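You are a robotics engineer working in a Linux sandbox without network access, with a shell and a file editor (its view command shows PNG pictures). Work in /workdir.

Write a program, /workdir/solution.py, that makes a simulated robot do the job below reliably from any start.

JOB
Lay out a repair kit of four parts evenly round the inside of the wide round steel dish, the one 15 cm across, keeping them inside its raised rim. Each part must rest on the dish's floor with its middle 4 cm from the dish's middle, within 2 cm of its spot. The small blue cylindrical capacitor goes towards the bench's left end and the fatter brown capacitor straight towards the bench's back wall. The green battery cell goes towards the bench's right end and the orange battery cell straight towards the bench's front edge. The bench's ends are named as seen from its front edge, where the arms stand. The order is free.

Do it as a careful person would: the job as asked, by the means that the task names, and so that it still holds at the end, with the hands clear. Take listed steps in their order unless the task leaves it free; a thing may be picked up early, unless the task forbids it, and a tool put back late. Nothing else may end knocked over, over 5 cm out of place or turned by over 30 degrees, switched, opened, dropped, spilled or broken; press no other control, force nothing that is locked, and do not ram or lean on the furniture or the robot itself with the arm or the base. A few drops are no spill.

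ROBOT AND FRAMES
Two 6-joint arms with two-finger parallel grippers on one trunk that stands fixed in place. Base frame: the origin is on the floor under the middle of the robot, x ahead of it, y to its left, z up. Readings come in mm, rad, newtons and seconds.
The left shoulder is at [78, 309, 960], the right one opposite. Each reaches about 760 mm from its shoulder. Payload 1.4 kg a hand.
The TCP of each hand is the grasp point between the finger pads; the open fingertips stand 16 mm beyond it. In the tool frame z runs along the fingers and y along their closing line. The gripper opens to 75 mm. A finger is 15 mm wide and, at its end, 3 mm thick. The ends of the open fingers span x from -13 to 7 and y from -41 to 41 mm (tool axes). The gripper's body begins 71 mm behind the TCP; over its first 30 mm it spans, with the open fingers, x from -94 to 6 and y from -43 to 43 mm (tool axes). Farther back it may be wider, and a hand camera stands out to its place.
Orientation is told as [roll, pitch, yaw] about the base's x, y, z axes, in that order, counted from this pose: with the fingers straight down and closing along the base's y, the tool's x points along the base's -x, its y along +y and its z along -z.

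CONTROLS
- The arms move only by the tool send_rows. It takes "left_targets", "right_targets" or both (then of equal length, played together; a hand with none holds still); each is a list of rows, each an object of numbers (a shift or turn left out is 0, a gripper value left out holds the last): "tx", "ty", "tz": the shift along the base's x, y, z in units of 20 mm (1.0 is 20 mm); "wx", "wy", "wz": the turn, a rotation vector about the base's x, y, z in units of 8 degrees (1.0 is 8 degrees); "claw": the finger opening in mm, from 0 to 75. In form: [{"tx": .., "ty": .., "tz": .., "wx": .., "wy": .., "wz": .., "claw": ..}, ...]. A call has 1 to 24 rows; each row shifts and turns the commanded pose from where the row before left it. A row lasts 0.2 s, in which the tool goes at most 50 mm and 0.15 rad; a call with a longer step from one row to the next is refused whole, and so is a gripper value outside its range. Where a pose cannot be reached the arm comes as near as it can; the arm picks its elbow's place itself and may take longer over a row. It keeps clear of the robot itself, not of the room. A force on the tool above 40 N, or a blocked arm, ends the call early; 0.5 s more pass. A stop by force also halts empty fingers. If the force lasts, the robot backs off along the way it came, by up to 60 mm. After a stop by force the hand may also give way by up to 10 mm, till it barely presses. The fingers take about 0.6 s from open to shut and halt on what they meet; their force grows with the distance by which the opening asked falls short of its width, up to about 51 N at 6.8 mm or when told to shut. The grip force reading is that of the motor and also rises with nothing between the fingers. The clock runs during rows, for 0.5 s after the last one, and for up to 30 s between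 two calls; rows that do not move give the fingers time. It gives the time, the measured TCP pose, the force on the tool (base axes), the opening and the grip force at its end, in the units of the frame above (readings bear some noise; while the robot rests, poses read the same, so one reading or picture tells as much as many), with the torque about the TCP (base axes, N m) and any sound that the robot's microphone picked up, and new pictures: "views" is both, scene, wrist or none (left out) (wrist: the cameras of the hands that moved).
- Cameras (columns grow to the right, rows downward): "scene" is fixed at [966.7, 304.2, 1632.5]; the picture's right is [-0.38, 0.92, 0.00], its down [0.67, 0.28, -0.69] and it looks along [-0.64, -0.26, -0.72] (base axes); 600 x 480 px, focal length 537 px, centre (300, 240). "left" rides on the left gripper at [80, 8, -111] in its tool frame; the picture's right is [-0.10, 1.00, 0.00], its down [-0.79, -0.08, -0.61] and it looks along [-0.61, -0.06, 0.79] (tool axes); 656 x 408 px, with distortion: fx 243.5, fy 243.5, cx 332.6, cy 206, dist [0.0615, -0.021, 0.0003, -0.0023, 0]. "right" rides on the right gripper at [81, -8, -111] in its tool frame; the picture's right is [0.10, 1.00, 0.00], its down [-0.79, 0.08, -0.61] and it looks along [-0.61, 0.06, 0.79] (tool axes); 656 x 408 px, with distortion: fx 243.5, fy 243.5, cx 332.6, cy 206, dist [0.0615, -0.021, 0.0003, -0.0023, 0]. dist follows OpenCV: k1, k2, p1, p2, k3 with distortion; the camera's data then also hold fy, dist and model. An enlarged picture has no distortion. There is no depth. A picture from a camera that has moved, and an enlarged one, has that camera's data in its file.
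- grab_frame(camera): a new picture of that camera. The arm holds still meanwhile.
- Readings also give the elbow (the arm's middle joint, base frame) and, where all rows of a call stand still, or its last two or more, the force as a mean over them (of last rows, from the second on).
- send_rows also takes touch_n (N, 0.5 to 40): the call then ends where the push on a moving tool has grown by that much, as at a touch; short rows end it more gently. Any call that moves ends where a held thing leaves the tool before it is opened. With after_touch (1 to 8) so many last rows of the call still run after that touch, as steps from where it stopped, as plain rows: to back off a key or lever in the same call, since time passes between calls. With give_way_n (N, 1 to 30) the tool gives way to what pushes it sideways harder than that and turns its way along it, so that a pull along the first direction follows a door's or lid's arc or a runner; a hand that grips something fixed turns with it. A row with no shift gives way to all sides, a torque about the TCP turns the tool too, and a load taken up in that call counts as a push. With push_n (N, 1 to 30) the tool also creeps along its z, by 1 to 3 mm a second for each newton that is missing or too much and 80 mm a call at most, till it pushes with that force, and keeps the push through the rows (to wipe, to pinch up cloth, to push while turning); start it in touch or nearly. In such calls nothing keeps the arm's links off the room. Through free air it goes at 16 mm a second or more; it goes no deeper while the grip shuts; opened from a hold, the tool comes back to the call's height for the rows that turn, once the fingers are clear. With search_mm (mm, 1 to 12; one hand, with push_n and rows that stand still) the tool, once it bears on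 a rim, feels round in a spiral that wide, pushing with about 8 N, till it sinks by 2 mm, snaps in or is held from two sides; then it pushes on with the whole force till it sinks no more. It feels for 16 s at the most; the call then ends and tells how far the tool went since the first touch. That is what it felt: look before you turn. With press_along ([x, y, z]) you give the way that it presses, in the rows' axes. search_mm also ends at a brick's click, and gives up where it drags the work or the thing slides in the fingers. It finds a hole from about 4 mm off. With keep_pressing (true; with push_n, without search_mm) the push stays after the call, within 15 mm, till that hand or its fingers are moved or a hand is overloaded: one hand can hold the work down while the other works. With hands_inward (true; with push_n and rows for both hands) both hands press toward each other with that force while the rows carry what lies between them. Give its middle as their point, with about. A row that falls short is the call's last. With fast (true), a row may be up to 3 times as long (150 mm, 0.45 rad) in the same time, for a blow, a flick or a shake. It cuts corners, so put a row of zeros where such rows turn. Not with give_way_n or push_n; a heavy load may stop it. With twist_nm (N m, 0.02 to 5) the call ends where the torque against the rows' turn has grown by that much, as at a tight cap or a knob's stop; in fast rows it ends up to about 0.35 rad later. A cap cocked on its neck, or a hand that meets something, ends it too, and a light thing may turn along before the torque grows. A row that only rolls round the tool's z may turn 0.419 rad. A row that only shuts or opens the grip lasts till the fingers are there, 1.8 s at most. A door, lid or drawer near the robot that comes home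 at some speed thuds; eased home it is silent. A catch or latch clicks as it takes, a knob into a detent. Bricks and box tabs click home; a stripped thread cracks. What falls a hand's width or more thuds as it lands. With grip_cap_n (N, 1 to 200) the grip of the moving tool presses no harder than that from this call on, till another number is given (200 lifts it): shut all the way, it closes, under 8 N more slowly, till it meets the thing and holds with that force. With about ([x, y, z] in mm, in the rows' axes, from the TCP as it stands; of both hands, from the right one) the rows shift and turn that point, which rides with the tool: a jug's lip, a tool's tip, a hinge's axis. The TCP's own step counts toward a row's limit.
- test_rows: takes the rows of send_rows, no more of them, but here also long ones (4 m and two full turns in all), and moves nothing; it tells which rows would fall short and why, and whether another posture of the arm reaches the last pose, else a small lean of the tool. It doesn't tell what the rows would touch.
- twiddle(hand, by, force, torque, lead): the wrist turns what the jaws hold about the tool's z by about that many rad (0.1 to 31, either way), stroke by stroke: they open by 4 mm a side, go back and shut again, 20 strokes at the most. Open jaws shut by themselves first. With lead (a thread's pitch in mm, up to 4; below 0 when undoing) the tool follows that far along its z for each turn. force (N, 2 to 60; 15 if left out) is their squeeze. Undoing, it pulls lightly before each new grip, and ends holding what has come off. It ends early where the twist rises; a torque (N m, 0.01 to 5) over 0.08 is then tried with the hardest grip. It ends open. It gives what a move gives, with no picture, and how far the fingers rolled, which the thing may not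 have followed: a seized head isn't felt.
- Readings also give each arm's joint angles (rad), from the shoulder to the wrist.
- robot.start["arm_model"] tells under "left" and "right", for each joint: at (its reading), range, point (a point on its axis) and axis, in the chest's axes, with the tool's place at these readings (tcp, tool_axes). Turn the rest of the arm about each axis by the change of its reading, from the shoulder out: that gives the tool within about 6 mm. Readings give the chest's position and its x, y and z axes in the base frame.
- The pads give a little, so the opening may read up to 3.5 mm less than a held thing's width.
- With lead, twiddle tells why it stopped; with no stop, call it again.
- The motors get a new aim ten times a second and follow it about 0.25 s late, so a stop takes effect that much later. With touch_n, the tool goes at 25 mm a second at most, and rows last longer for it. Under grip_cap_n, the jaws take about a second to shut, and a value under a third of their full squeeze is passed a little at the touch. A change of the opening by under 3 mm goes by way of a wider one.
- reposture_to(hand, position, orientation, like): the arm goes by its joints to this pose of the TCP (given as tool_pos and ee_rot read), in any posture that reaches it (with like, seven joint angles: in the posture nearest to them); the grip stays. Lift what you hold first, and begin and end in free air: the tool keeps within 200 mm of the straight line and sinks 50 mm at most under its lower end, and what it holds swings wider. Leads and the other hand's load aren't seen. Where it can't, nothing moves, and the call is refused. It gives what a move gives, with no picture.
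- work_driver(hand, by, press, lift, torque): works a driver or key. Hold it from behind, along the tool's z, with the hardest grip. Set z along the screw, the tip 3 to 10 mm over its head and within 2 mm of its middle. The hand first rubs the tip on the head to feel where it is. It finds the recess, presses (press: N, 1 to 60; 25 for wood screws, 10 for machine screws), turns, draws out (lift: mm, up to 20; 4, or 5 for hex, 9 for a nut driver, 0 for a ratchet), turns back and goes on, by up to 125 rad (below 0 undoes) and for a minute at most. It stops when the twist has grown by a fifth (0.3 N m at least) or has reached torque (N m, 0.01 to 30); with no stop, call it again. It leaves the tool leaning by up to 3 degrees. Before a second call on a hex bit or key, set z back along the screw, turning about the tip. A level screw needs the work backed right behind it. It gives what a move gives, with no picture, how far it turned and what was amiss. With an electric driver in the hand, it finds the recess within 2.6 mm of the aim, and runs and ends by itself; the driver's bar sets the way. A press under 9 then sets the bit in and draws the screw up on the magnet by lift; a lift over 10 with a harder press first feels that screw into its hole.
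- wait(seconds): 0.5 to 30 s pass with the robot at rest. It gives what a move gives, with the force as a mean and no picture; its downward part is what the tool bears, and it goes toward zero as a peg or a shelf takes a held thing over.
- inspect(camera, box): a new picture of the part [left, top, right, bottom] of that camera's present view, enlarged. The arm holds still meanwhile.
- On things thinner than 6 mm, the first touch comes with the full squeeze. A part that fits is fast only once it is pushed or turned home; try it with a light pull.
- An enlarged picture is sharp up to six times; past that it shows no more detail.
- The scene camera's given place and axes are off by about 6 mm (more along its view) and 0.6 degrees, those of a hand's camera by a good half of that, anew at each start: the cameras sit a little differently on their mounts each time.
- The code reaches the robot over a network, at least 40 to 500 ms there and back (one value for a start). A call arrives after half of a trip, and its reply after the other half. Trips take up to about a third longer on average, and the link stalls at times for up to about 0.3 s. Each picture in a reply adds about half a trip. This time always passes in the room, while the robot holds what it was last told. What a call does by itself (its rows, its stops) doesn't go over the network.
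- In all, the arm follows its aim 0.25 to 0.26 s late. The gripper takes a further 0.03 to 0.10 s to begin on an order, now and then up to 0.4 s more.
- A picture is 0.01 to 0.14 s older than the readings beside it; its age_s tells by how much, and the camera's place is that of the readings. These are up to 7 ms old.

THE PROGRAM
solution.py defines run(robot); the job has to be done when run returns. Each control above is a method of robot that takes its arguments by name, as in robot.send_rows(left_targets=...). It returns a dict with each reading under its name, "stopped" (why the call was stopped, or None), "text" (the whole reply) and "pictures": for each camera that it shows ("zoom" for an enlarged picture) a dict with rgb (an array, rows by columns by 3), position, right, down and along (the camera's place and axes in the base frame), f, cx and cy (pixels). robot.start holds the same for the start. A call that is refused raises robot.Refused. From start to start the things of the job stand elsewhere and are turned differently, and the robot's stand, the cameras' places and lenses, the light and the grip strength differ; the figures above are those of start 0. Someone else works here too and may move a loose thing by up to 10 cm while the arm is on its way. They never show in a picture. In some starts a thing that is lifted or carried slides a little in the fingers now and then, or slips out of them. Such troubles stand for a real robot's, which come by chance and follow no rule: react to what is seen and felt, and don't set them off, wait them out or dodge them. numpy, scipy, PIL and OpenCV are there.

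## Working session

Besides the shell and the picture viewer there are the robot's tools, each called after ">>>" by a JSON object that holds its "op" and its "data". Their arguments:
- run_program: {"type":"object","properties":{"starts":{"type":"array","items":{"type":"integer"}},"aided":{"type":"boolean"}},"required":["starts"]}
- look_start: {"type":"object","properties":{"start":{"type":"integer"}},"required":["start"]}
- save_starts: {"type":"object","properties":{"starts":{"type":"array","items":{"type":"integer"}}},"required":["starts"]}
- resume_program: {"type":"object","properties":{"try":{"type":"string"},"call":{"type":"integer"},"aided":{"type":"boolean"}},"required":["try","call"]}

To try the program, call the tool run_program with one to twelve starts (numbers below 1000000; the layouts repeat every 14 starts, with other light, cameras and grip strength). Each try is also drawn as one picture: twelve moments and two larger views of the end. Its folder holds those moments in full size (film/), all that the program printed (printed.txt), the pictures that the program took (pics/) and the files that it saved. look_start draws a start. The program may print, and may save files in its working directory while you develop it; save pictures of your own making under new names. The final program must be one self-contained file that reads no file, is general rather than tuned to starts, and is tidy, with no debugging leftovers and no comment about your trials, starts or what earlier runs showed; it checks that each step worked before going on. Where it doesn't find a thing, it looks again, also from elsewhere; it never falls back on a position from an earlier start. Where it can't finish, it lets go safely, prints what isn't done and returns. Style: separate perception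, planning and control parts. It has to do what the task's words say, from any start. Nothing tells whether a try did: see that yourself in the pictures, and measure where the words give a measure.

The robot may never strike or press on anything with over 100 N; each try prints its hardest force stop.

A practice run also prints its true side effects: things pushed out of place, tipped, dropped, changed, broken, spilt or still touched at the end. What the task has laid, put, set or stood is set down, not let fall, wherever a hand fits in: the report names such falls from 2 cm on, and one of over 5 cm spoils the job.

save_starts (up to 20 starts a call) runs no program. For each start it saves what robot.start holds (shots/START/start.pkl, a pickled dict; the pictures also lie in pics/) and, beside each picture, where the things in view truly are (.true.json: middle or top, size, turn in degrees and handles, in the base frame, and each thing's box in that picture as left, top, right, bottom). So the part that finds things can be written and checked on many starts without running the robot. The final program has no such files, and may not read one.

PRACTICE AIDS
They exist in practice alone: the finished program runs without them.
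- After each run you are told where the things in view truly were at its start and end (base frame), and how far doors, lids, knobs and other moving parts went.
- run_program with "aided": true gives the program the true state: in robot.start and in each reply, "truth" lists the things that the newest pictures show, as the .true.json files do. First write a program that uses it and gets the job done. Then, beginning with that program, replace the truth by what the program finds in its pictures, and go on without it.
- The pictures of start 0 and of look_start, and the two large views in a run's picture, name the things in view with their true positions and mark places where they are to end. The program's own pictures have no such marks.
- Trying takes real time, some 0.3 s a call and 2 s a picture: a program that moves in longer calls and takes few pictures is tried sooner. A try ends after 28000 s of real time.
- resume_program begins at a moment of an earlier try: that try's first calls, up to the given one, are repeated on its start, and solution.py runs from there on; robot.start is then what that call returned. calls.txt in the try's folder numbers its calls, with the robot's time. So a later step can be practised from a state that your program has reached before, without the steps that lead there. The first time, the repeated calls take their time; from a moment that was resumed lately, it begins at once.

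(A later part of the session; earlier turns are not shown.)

>>> {"op": "run_program", "data": {"starts": [0,4,6,9,10], "aided": true}}

```text
start 0: the program ran to its end; ended at 68 s after 51 calls; force stops 0; side effects: none; picture: runs/005_start0/film.png
truly, at the start (base frame, mm): capacitor middle [480.0, 373.0, 856.0], turned -90.0 degrees; steel parts dish middle [469.0, -108.0, 871.0], turned -90.0 degrees; capacitor middle [517.0, 297.0, 858.0], turned -90.0 degrees; battery cell middle [481.0, -326.0, 857.0], turned -90.0 degrees; battery cell middle [545.0, -325.0, 857.0], turned -90.0 degrees; windowed chip middle [653.0, 478.0, 859.0], turned -92.0 degrees; spare memory chip middle [652.0, 535.0, 858.0], turned -95.0 degrees; blue wiping cloth middle [474.0, 778.0, 851.0]; tester socket lever middle [685.0, 389.0, 901.0], turned to 0.0 degrees (shut 0.0, open 85.0); chip tray middle [672.0, 500.0, 854.0], turned -90.0 degrees; red test probe middle [634.0, -366.0, 856.0], turned -90.0 degrees; windowed chip middle [691.0, 478.0, 859.0], turned -87.0 degrees
truly, at the end (base frame, mm): capacitor middle [480.0, 373.0, 856.0], turned -90.0 degrees; steel parts dish middle [469.0, -108.0, 871.0], turned -90.0 degrees; capacitor middle [517.0, 297.0, 858.0], turned -90.0 degrees; battery cell middle [481.0, -326.0, 857.0], turned -90.0 degrees; battery cell middle [545.0, -325.0, 857.0], turned -90.0 degrees; red test probe middle [634.0, -366.0, 856.0], turned -90.0 degrees; red banana plug middle [666.0, -345.0, 855.0], turned 63.0 degrees; tester socket lever middle [685.0, 389.0, 901.0], turned to 0.0 degrees (shut 0.0, open 85.0)
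truly, parts that move: tester socket lever turns from 0 (shut) to 85 (open) degrees: 0 at the start, 0 to 0 on the way, 0 at the end; test key slides from 0 (shut) to 2 (open) mm: -0 at the start, -0 to -0 on the way, -0 at the end; eraser timer dial turns from 0 (shut) to 270 (open) degrees: 0 at the start, 0 to 0 on the way, 0 at the end; colour trimmer turns from 0 (shut) to 240 (open) degrees: 40 at the start, 40 to 40 on the way, 40 at the end

start 4: the program ran to its end; ended at 70 s after 51 calls; force stops 0; side effects: none; picture: runs/005_start4/film.png
truly, at the start (base frame, mm): capacitor middle [508.0, 259.0, 856.0], turned -90.0 degrees; steel parts dish middle [477.0, 76.0, 871.0], turned -90.0 degrees; capacitor middle [549.0, 244.0, 858.0], turned -90.0 degrees; battery cell middle [407.0, -265.0, 857.0], turned -90.0 degrees; battery cell middle [570.0, -247.0, 857.0], turned -90.0 degrees; windowed chip middle [653.0, 528.0, 859.0], turned -92.0 degrees; spare memory chip middle [652.0, 585.0, 858.0], turned -95.0 degrees; blue wiping cloth middle [474.0, 828.0, 851.0]
truly, at the end (base frame, mm): capacitor middle [508.0, 259.0, 856.0], turned -90.0 degrees; steel parts dish middle [477.0, 76.0, 871.0], turned -90.0 degrees; capacitor middle [549.0, 244.0, 858.0], turned -90.0 degrees; battery cell middle [407.0, -265.0, 857.0], turned -90.0 degrees; battery cell middle [570.0, -247.0, 857.0], turned -90.0 degrees; red test probe middle [634.0, -316.0, 856.0], turned -90.0 degrees; tester socket lever middle [685.0, 439.0, 901.0], turned to 0.0 degrees (shut 0.0, open 85.0)
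truly, parts that move: tester socket lever turns from 0 (shut) to 85 (open) degrees: 0 at the start, 0 to 0 on the way, 0 at the end; test key slides from 0 (shut) to 2 (open) mm: -0 at the start, -0 to -0 on the way, -0 at the end; colour trimmer turns from 0 (shut) to 240 (open) degrees: 40 at the start, 40 to 40 on the way, 40 at the end

start 6: the program ran to its end; ended at 74 s after 51 calls; force stops 0; side effects: none; picture: runs/005_start6/film.png
truly, at the start (base frame, mm): capacitor middle [465.0, 205.0, 856.0], turned -90.0 degrees; steel parts dish middle [434.0, -14.0, 871.0], turned -90.0 degrees; capacitor middle [603.0, 193.0, 858.0], turned -90.0 degrees; battery cell middle [423.0, -374.0, 857.0], turned -90.0 degrees; battery cell middle [592.0, -359.0, 857.0], turned -90.0 degrees; blue wiping cloth middle [474.0, 728.0, 851.0]; windowed chip middle [653.0, 428.0, 859.0], turned -92.0 degrees; spare memory chip middle [652.0, 485.0, 858.0], turned -95.0 degrees; chip tray middle [672.0, 450.0, 854.0], turned -90.0 degrees; tester socket lever middle [685.0, 339.0, 901.0], turned to 0.0 degrees (shut 0.0, open 85.0); windowed chip middle [691.0, 428.0, 859.0], turned -87.0 degrees; flux brush middle [642.0, 650.0, 860.0], turned -86.0 degrees; spare memory chip middle [692.0, 485.0, 858.0], turned -86.0 degrees
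truly, at the end (base frame, mm): capacitor middle [465.0, 205.0, 856.0], turned -90.0 degrees; steel parts dish middle [434.0, -14.0, 871.0], turned -90.0 degrees; capacitor middle [603.0, 193.0, 858.0], turned -90.0 degrees; battery cell middle [423.0, -374.0, 857.0], turned -90.0 degrees; battery cell middle [592.0, -359.0, 857.0], turned -90.0 degrees; red test probe middle [634.0, -416.0, 856.0], turned -90.0 degrees; red banana plug middle [666.0, -395.0, 855.0], turned 63.0 degrees; tester socket lever middle [685.0, 339.0, 901.0], turned to 0.0 degrees (shut 0.0, open 85.0); chip tray middle [672.0, 450.0, 854.0], turned -90.0 degrees
truly, parts that move: tester socket lever turns from 0 (shut) to 85 (open) degrees: 0 at the start, 0 to 0 on the way, 0 at the end; test key slides from 0 (shut) to 2 (open) mm: -0 at the start, -0 to -0 on the way, -0 at the end; colour trimmer turns from 0 (shut) to 240 (open) degrees: 40 at the start, 40 to 40 on the way, 40 at the end

start 9: the program ran to its end; ended at 65 s after 51 calls; force stops 0; side effects: none; picture: runs/005_start9/film.png
truly, at the start (base frame, mm): capacitor middle [555.0, 286.0, 856.0], turned -90.0 degrees; steel parts dish middle [555.0, 69.0, 871.0], turned -90.0 degrees; capacitor middle [615.0, 393.0, 858.0], turned -90.0 degrees; battery cell middle [554.0, -290.0, 857.0], turned -90.0 degrees; battery cell middle [581.0, -276.0, 857.0], turned -90.0 degrees; blue wiping cloth middle [524.0, 778.0, 851.0]
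truly, at the end (base frame, mm): capacitor middle [555.0, 286.0, 856.0], turned -90.0 degrees; steel parts dish middle [555.0, 69.0, 871.0], turned -90.0 degrees; capacitor middle [615.0, 393.0, 858.0], turned -90.0 degrees; battery cell middle [554.0, -290.0, 857.0], turned -90.0 degrees; battery cell middle [581.0, -276.0, 857.0], turned -90.0 degrees
truly, parts that move: test key slides from 0 (shut) to 2 (open) mm: -0 at the start, -0 to -0 on the way, -0 at the end; tester socket lever turns from 0 (shut) to 85 (open) degrees: 0 at the start, 0 to 0 on the way, 0 at the end; colour trimmer turns from 0 (shut) to 240 (open) degrees: 40 at the start, 40 to 40 on the way, 40 at the end; eraser timer dial turns from 0 (shut) to 270 (open) degrees: 0 at the start, 0 to 0 on the way, 0 at the end

start 10: the program ran to its end; ended at 79 s after 51 calls; force stops 0; side effects: none; picture: runs/005_start10/film.png
truly, at the start (base frame, mm): capacitor middle [484.0, 230.0, 856.0], turned -90.0 degrees; steel parts dish middle [564.0, 29.0, 871.0], turned -90.0 degrees; capacitor middle [557.0, 205.0, 858.0], turned -90.0 degrees; battery cell middle [391.0, -283.0, 857.0], turned -90.0 degrees; battery cell middle [476.0, -265.0, 857.0], turned -90.0 degrees; blue wiping cloth middle [474.0, 778.0, 851.0]; windowed chip middle [653.0, 478.0, 859.0], turned -92.0 degrees; spare memory chip middle [652.0, 535.0, 858.0], turned -95.0 degrees; chip tray middle [672.0, 500.0, 854.0], turned -90.0 degrees; tester socket lever middle [685.0, 389.0, 901.0], turned to 0.0 degrees (shut 0.0, open 85.0)
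truly, at the end (base frame, mm): capacitor middle [484.0, 230.0, 856.0], turned -90.0 degrees; steel parts dish middle [564.0, 29.0, 871.0], turned -90.0 degrees; capacitor middle [557.0, 205.0, 858.0], turned -90.0 degrees; battery cell middle [391.0, -283.0, 857.0], turned -90.0 degrees; battery cell middle [476.0, -265.0, 857.0], turned -90.0 degrees; red test probe middle [634.0, -366.0, 856.0], turned -90.0 degrees; red banana plug middle [666.0, -345.0, 855.0], turned 63.0 degrees
truly, parts that move: tester socket lever turns from 0 (shut) to 85 (open) degrees: 0 at the start, 0 to 0 on the way, 0 at the end; test key slides from 0 (shut) to 2 (open) mm: -0 at the start, -0 to -0 on the way, -0 at the end; colour trimmer turns from 0 (shut) to 240 (open) degrees: 40 at the start, 40 to 40 on the way, 40 at the end
```

```bash
cd /workdir; cat > dev/sheet.py <<'E'
import pickle,cv2,numpy as np,sys,glob
def pic(r):
    P=r['pictures']; return P.get('zoom') or P.get('scene') or list(P.values())[0]
def sheet(ims,path,cols=4,size=(492,306)):
    ims=[cv2.resize(i,size,interpolation=cv2.INTER_AREA) for i in ims]
    while len(ims)%cols: ims.append(ims[0]*0)
    cv2.imwrite(path,np.vstack([np.hstack(ims[k:k+cols]) for k in range(0,len(ims),cols)])[:,:,::-1])
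E
python3 -c "
import sys; sys.path.insert(0,'dev')
from sheet import *
ims=[]
for s in (0,4,6,9,10):
    L=pickle.load(open(f'runs/005_start{s}/log.pkl','rb'))
    g=lambda n:[pic(r)['rgb'] for t,r in L if t==n]
    ims+=[g('scene dish')[0],g('left dish')[1],g('right dish')[3],g('right dish')[6]]
sheet(ims,'dev/a.png')
ims=[]
for s in (0,6,9):
    L=pickle.load(open(f'runs/005_start{s}/log.pkl','rb'))
    g=lambda n:[pic(r)['rgb'] for t,r in L if t==n]
    ims+=[g('left tips')[0],g('right tips')[1],g('left zoom')[2],g('right zoom')[3]]
sheet(ims,'dev/b.png')
"
```

```text
(no output)
```

View /workdir/dev/a.png

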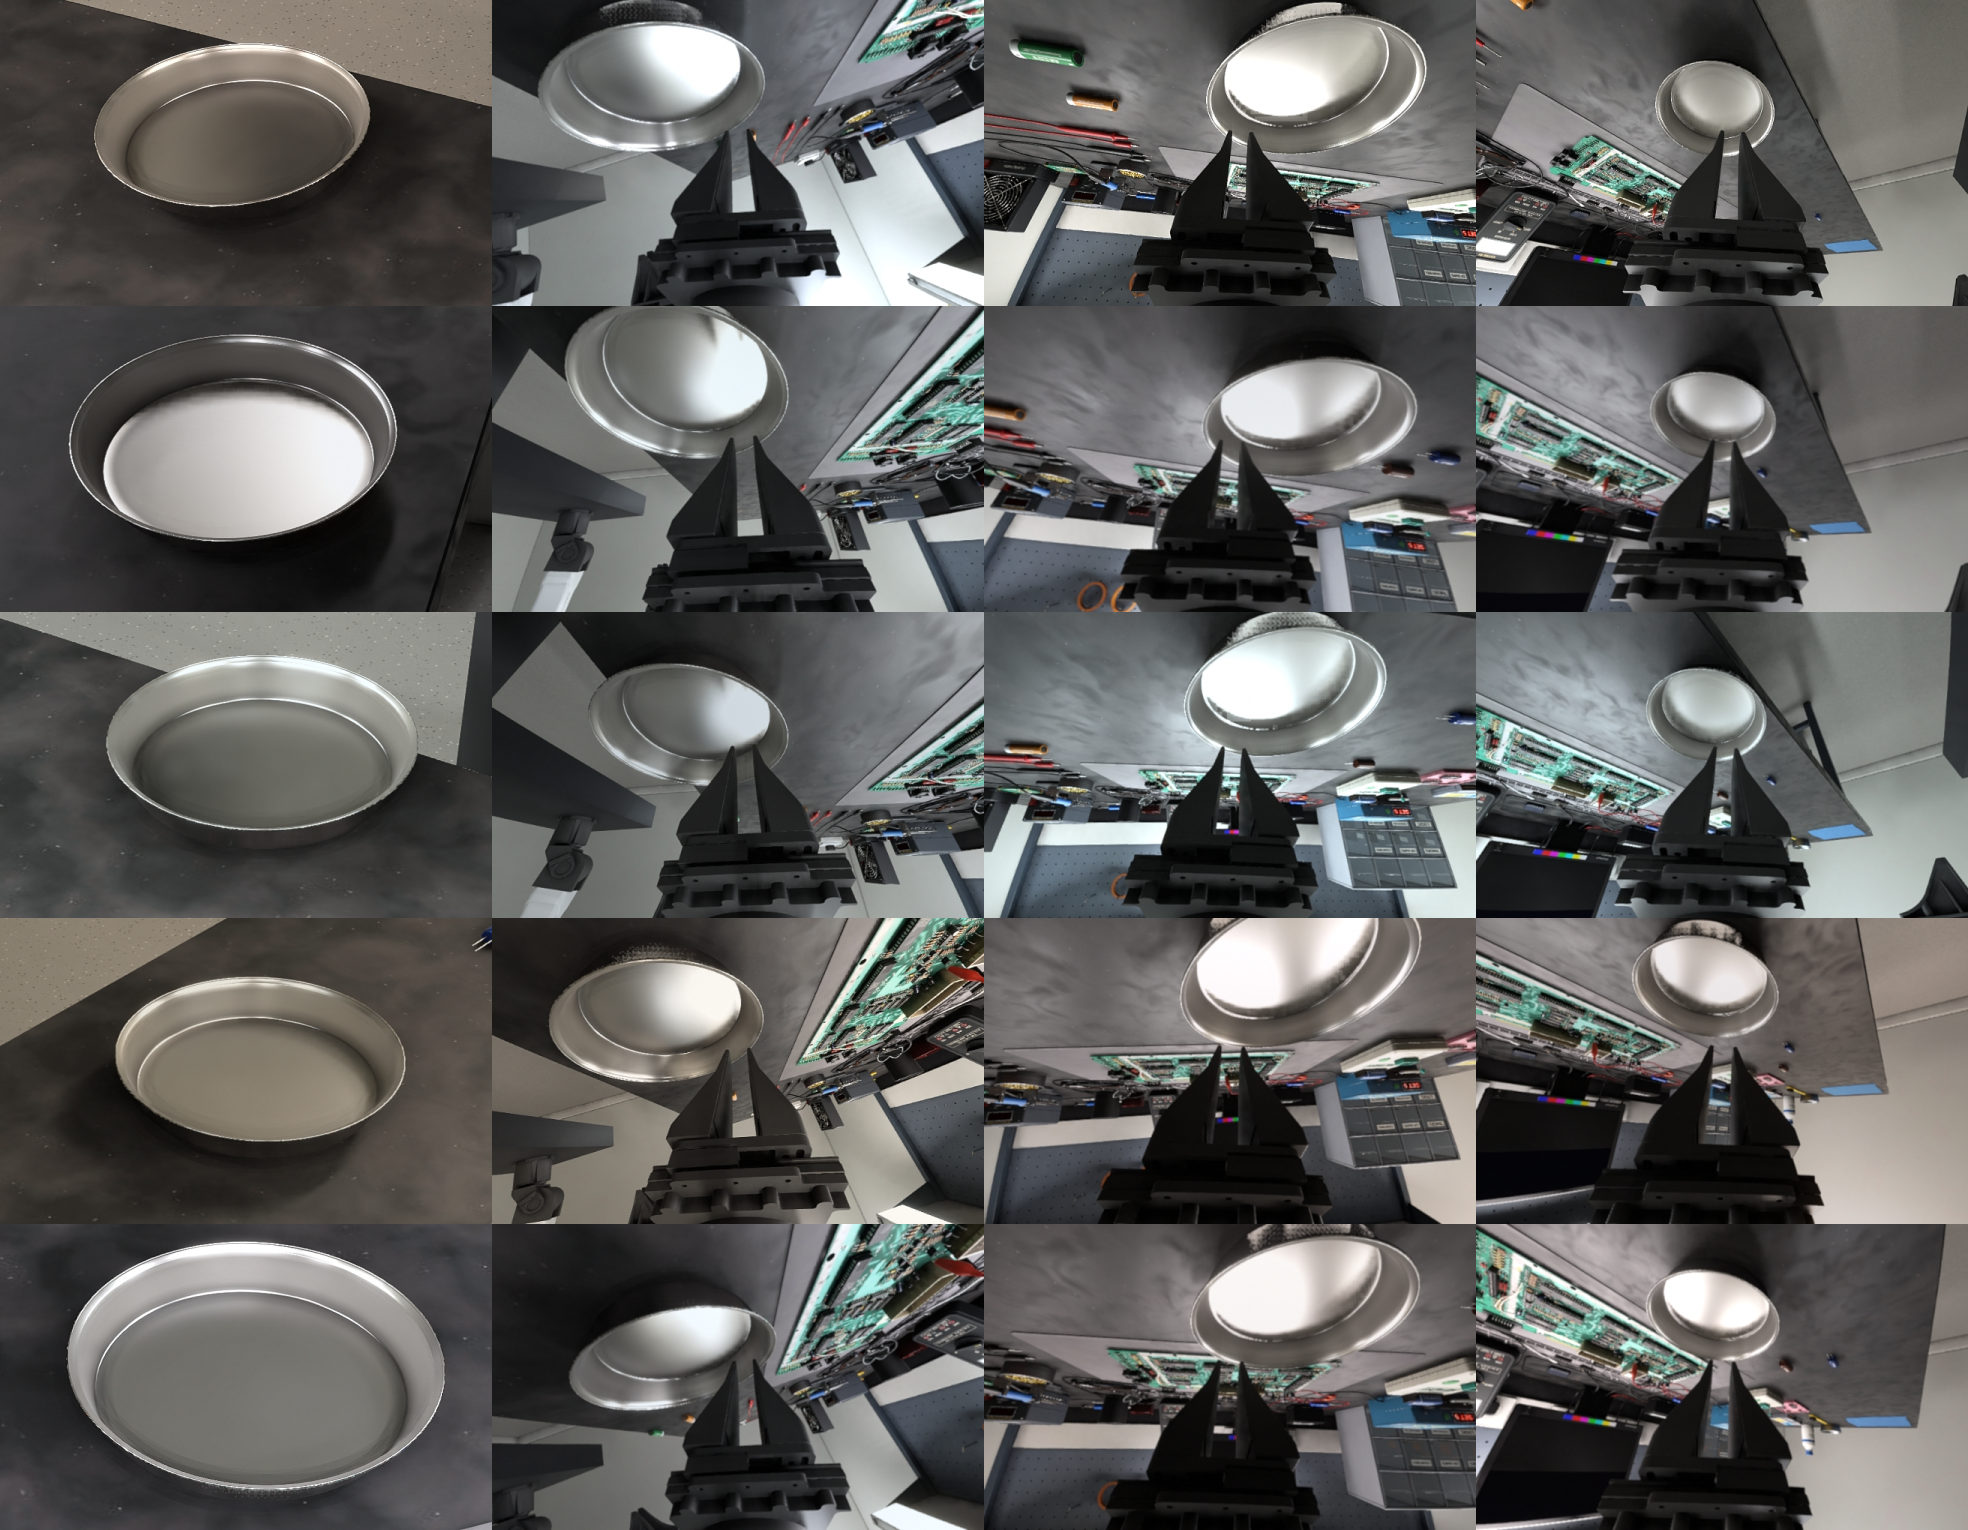

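View /workdir/dev/b.png

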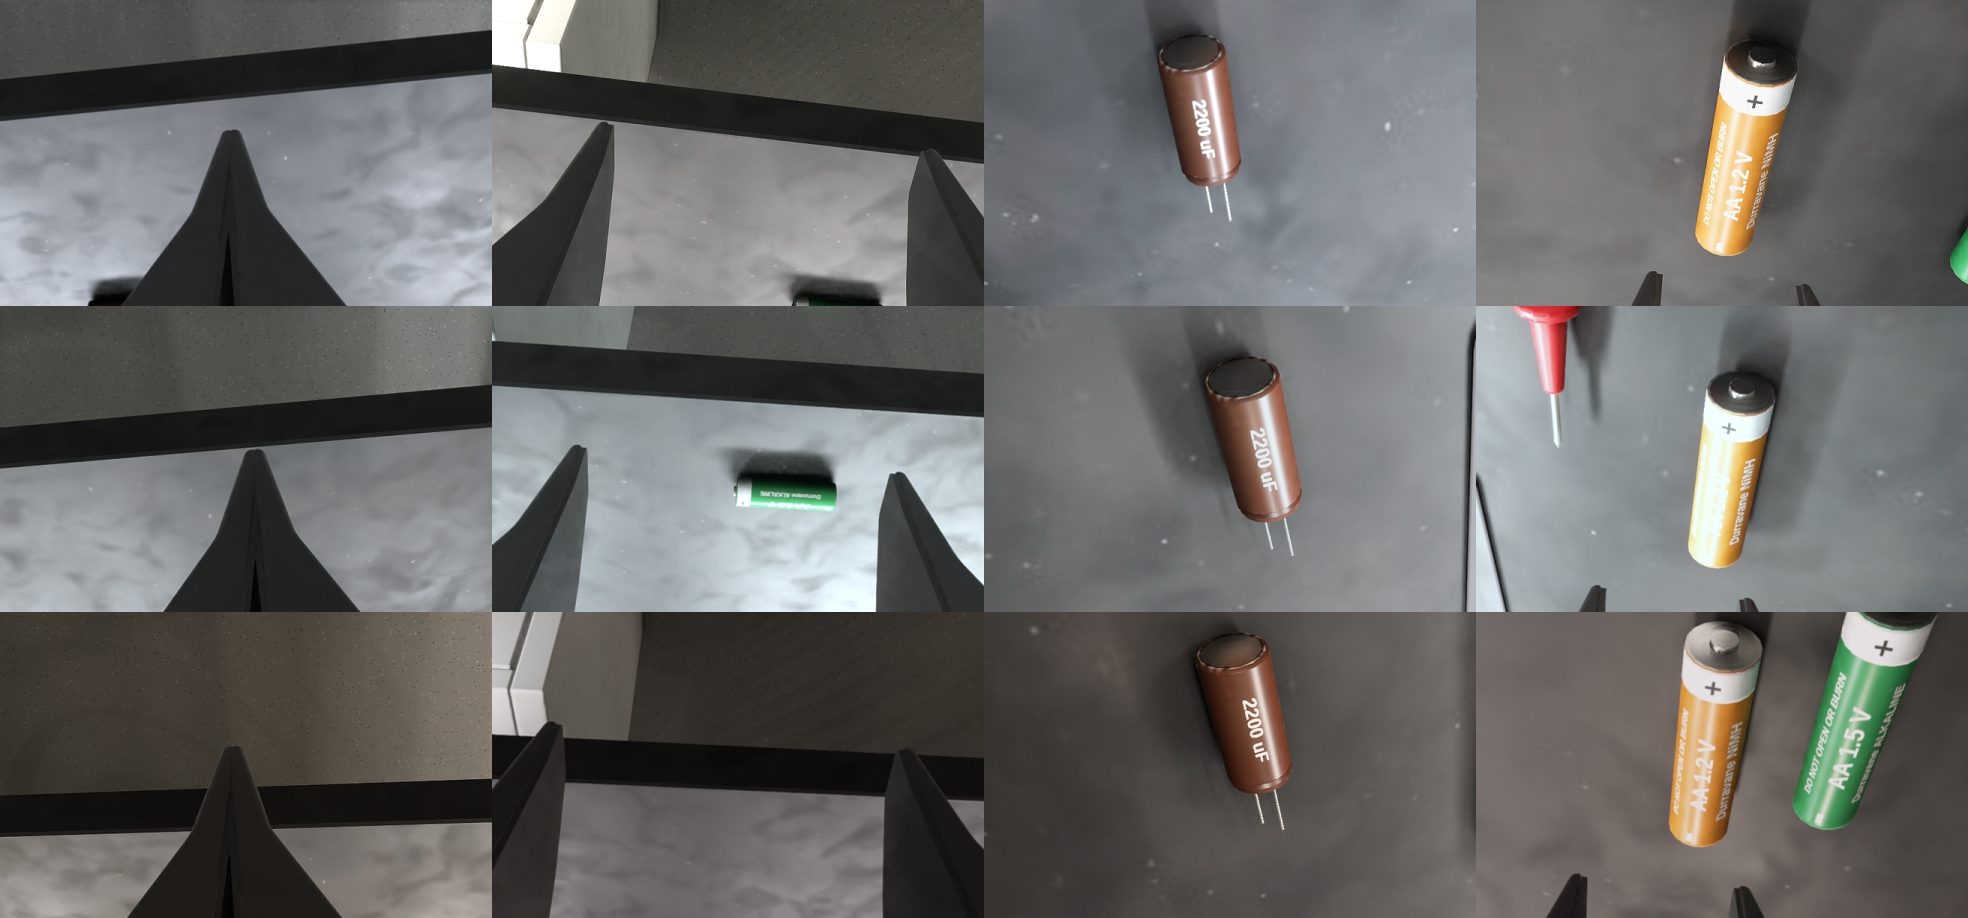

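```bash
cd /workdir; cat > dev/p0.py <<'E'
import copy
import cv2, numpy as np
from scipy.optimize import least_squares
from scipy.spatial.transform import Rotation
from scipy.ndimage import map_coordinates
def turn(v): return Rotation.from_rotvec(v).as_matrix()
class View:
    def __init__(s,p):
        s.f,s.centre=float(p['f']),np.array([p['cx'],p['cy']],float)-0.5
        s.rgb=np.ascontiguousarray(p['rgb'])
        if p.get('dist') is not None:
            K=np.array([[s.f,0,s.centre[0]],[0,s.f,s.centre[1]],[0,0,1]])
            K0=K.copy(); K0[1,1]=p.get('fy',s.f)
            s.rgb=cv2.undistort(s.rgb,K0,np.array(p['dist'],float),None,K)
        s.origin=np.array(p['position'],float); s.axes=np.array([p['right'],p['down'],p['along']],float)
    def project(s,P):
        c=(P-s.origin)@s.axes.T
        return s.centre+s.f*c[...,:2]/np.maximum(c[...,2:],1)
E
cat > dev/an3.py <<'E'
import sys; sys.path.insert(0,'dev')
from sheet import *; from p0 import *
np.set_printoptions(suppress=True,linewidth=200,precision=1)
th=np.linspace(0,2*np.pi,120,endpoint=False)
def ring(c,w,a,b,z): return c+np.c_[a*np.cos(th),b*np.sin(th),0*th+z]@turn([w[0],w[1],0]).T
out=[]
for s in (0,4,6,9,10):
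    L=pickle.load(open(f'runs/005_start{s}/log.pkl','rb'))
    D=[np.array(t['centre']) for t in L[0][1]['truth'] if 'dish' in t['name']][0]+[0,0,21]
    v=View(pic([r for t,r in L if t=='scene dish'][0]))
    g=cv2.GaussianBlur(cv2.cvtColor(v.rgb,cv2.COLOR_RGB2GRAY).astype('f4'),(0,0),0.8)
    gx,gy=cv2.Sobel(g,-1,1,0)/8,cv2.Sobel(g,-1,0,1)/8
    def nrm(uv):
        t=np.roll(uv,-1,0)-np.roll(uv,1,0); n=np.c_[t[:,1],-t[:,0]]; n/=np.linalg.norm(n,axis=1,keepdims=True)
        return n*np.sign(np.sum(n*(uv-uv.mean(0))))
    best=(0,)
    for dx in np.arange(-30,30,1.):
      for dy in np.arange(-30,30,1.):
        uv=v.project(ring(D+[dx,dy,0],[0,0],74,74,0)); n=nrm(uv); i=np.clip(uv.round().astype(int),0,[599,479])
        sc=np.minimum(abs(gx[i[:,1],i[:,0]]*n[:,0]+gy[i[:,1],i[:,0]]*n[:,1]),8).mean()
        if sc>best[0]: best=(sc,dx,dy)
    x=np.r_[D+[best[1],best[2],0],74,74]
    for w in (10,6,5,5):
        uv=v.project(ring(x[:3],[0,0],x[3],x[4],0)); n=nrm(uv); o=np.arange(-w,w+.1,.25)
        Q=uv[:,None]+n[:,None]*o[:,None]
        pr=map_coordinates(g,[Q[...,1],Q[...,0]],order=1); d=-np.gradient(pr,axis=1)
        E=uv+n*o[d.argmax(1)][:,None]
        f=lambda x:np.r_[np.sum((v.project(ring(x[:3],[0,0],x[3],x[4],0))-E)*n,1),(x[2]-D[2])*10]
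        x=least_squares(f,x,loss='cauchy',f_scale=0.7).x
    # floor ring
    best=[]
    far=(np.c_[np.cos(th),np.sin(th)]@(x[:2]-v.origin[:2]))/np.linalg.norm(x[:2]-v.origin[:2])>0.1
    for rr in np.arange(56,68,.25):
      for z in np.arange(-44,-28,.25):
        uv=v.project(ring(x[:3],[0,0],rr*x[3]/np.mean(x[3:]),rr*x[4]/np.mean(x[3:]),z))[far]
        best.append((map_coordinates(g-cv2.GaussianBlur(g,(0,0),3) if 0 else g,[uv[:,1],uv[:,0]],order=1).mean(),rr,z))
    print(s,x[:3]-D,x[3:],'res',np.median(abs(f(x))).round(2),max(best))
E
python3 dev/an3.py
```

```text
0 [ -9.3 -10.7  -0. ] [75.4 75.4] res 0.49 (np.float32(150.24777), np.float64(63.5), np.float64(-28.25))
4 [ 7.  -4.2 -0. ] [75.7 75.9] res 0.25 (np.float32(198.92073), np.float64(56.0), np.float64(-44.0))
6 [-6.9  4.2 -0. ] [75.3 74.7] res 0.26 (np.float32(170.61903), np.float64(63.0), np.float64(-28.25))
9 [6.7 0.3 0. ] [74. 74.] res 0.26 (np.float32(139.18648), np.float64(62.25), np.float64(-28.25))
10 [2.  1.2 0. ] [73.8 73.8] res 0.24 (np.float32(189.16306), np.float64(62.25), np.float64(-28.25))
```

```bash
cd /workdir; sed -i 's/np.arange(-44,-28,.25)/np.arange(-32,-15,.25)/; s/np.arange(56,68,.25)/np.arange(60,68,.25)/' dev/an3.py; sed -i 's/g-cv2.GaussianBlur(g,(0,0),3) if 0 else g/gg/; s/^    # floor ring/    gg=g-cv2.GaussianBlur(g,(0,0),3)/' dev/an3.py; python3 dev/an3.py; python3 -c "
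import sys; sys.path.insert(0,'dev')
from sheet import *
L=pickle.load(open(f'runs/005_start9/log.pkl','rb'))
g=lambda n:[pic(r)['rgb'] for t,r in L if t==n]
a=g('left part')[3]; b=g('left dish')[1]
a=cv2.resize((255*(a/255.)**.6).astype('uint8')[130:330,200:460],None,fx=3,fy=3,interpolation=cv2.INTER_CUBIC)
b=cv2.resize((255*(b/255.)**.6).astype('uint8')[30:230,60:380],None,fx=3,fy=3,interpolation=cv2.INTER_CUBIC)
cv2.imwrite('dev/a.png',np.hstack([a,b])[:,:,::-1])"
```

```text
0 [ -9.3 -10.7  -0. ] [75.4 75.4] res 0.49 (np.float32(41.47729), np.float64(62.5), np.float64(-27.0))
4 [ 7.  -4.2 -0. ] [75.7 75.9] res 0.25 (np.float32(15.063761), np.float64(63.0), np.float64(-28.25))
6 [-6.9  4.2 -0. ] [75.3 74.7] res 0.26 (np.float32(36.851276), np.float64(62.75), np.float64(-28.0))
9 [6.7 0.3 0. ] [74. 74.] res 0.26 (np.float32(29.231138), np.float64(61.75), np.float64(-27.75))
10 [2.  1.2 0. ] [73.8 73.8] res 0.24 (np.float32(46.128838), np.float64(61.75), np.float64(-27.5))
```

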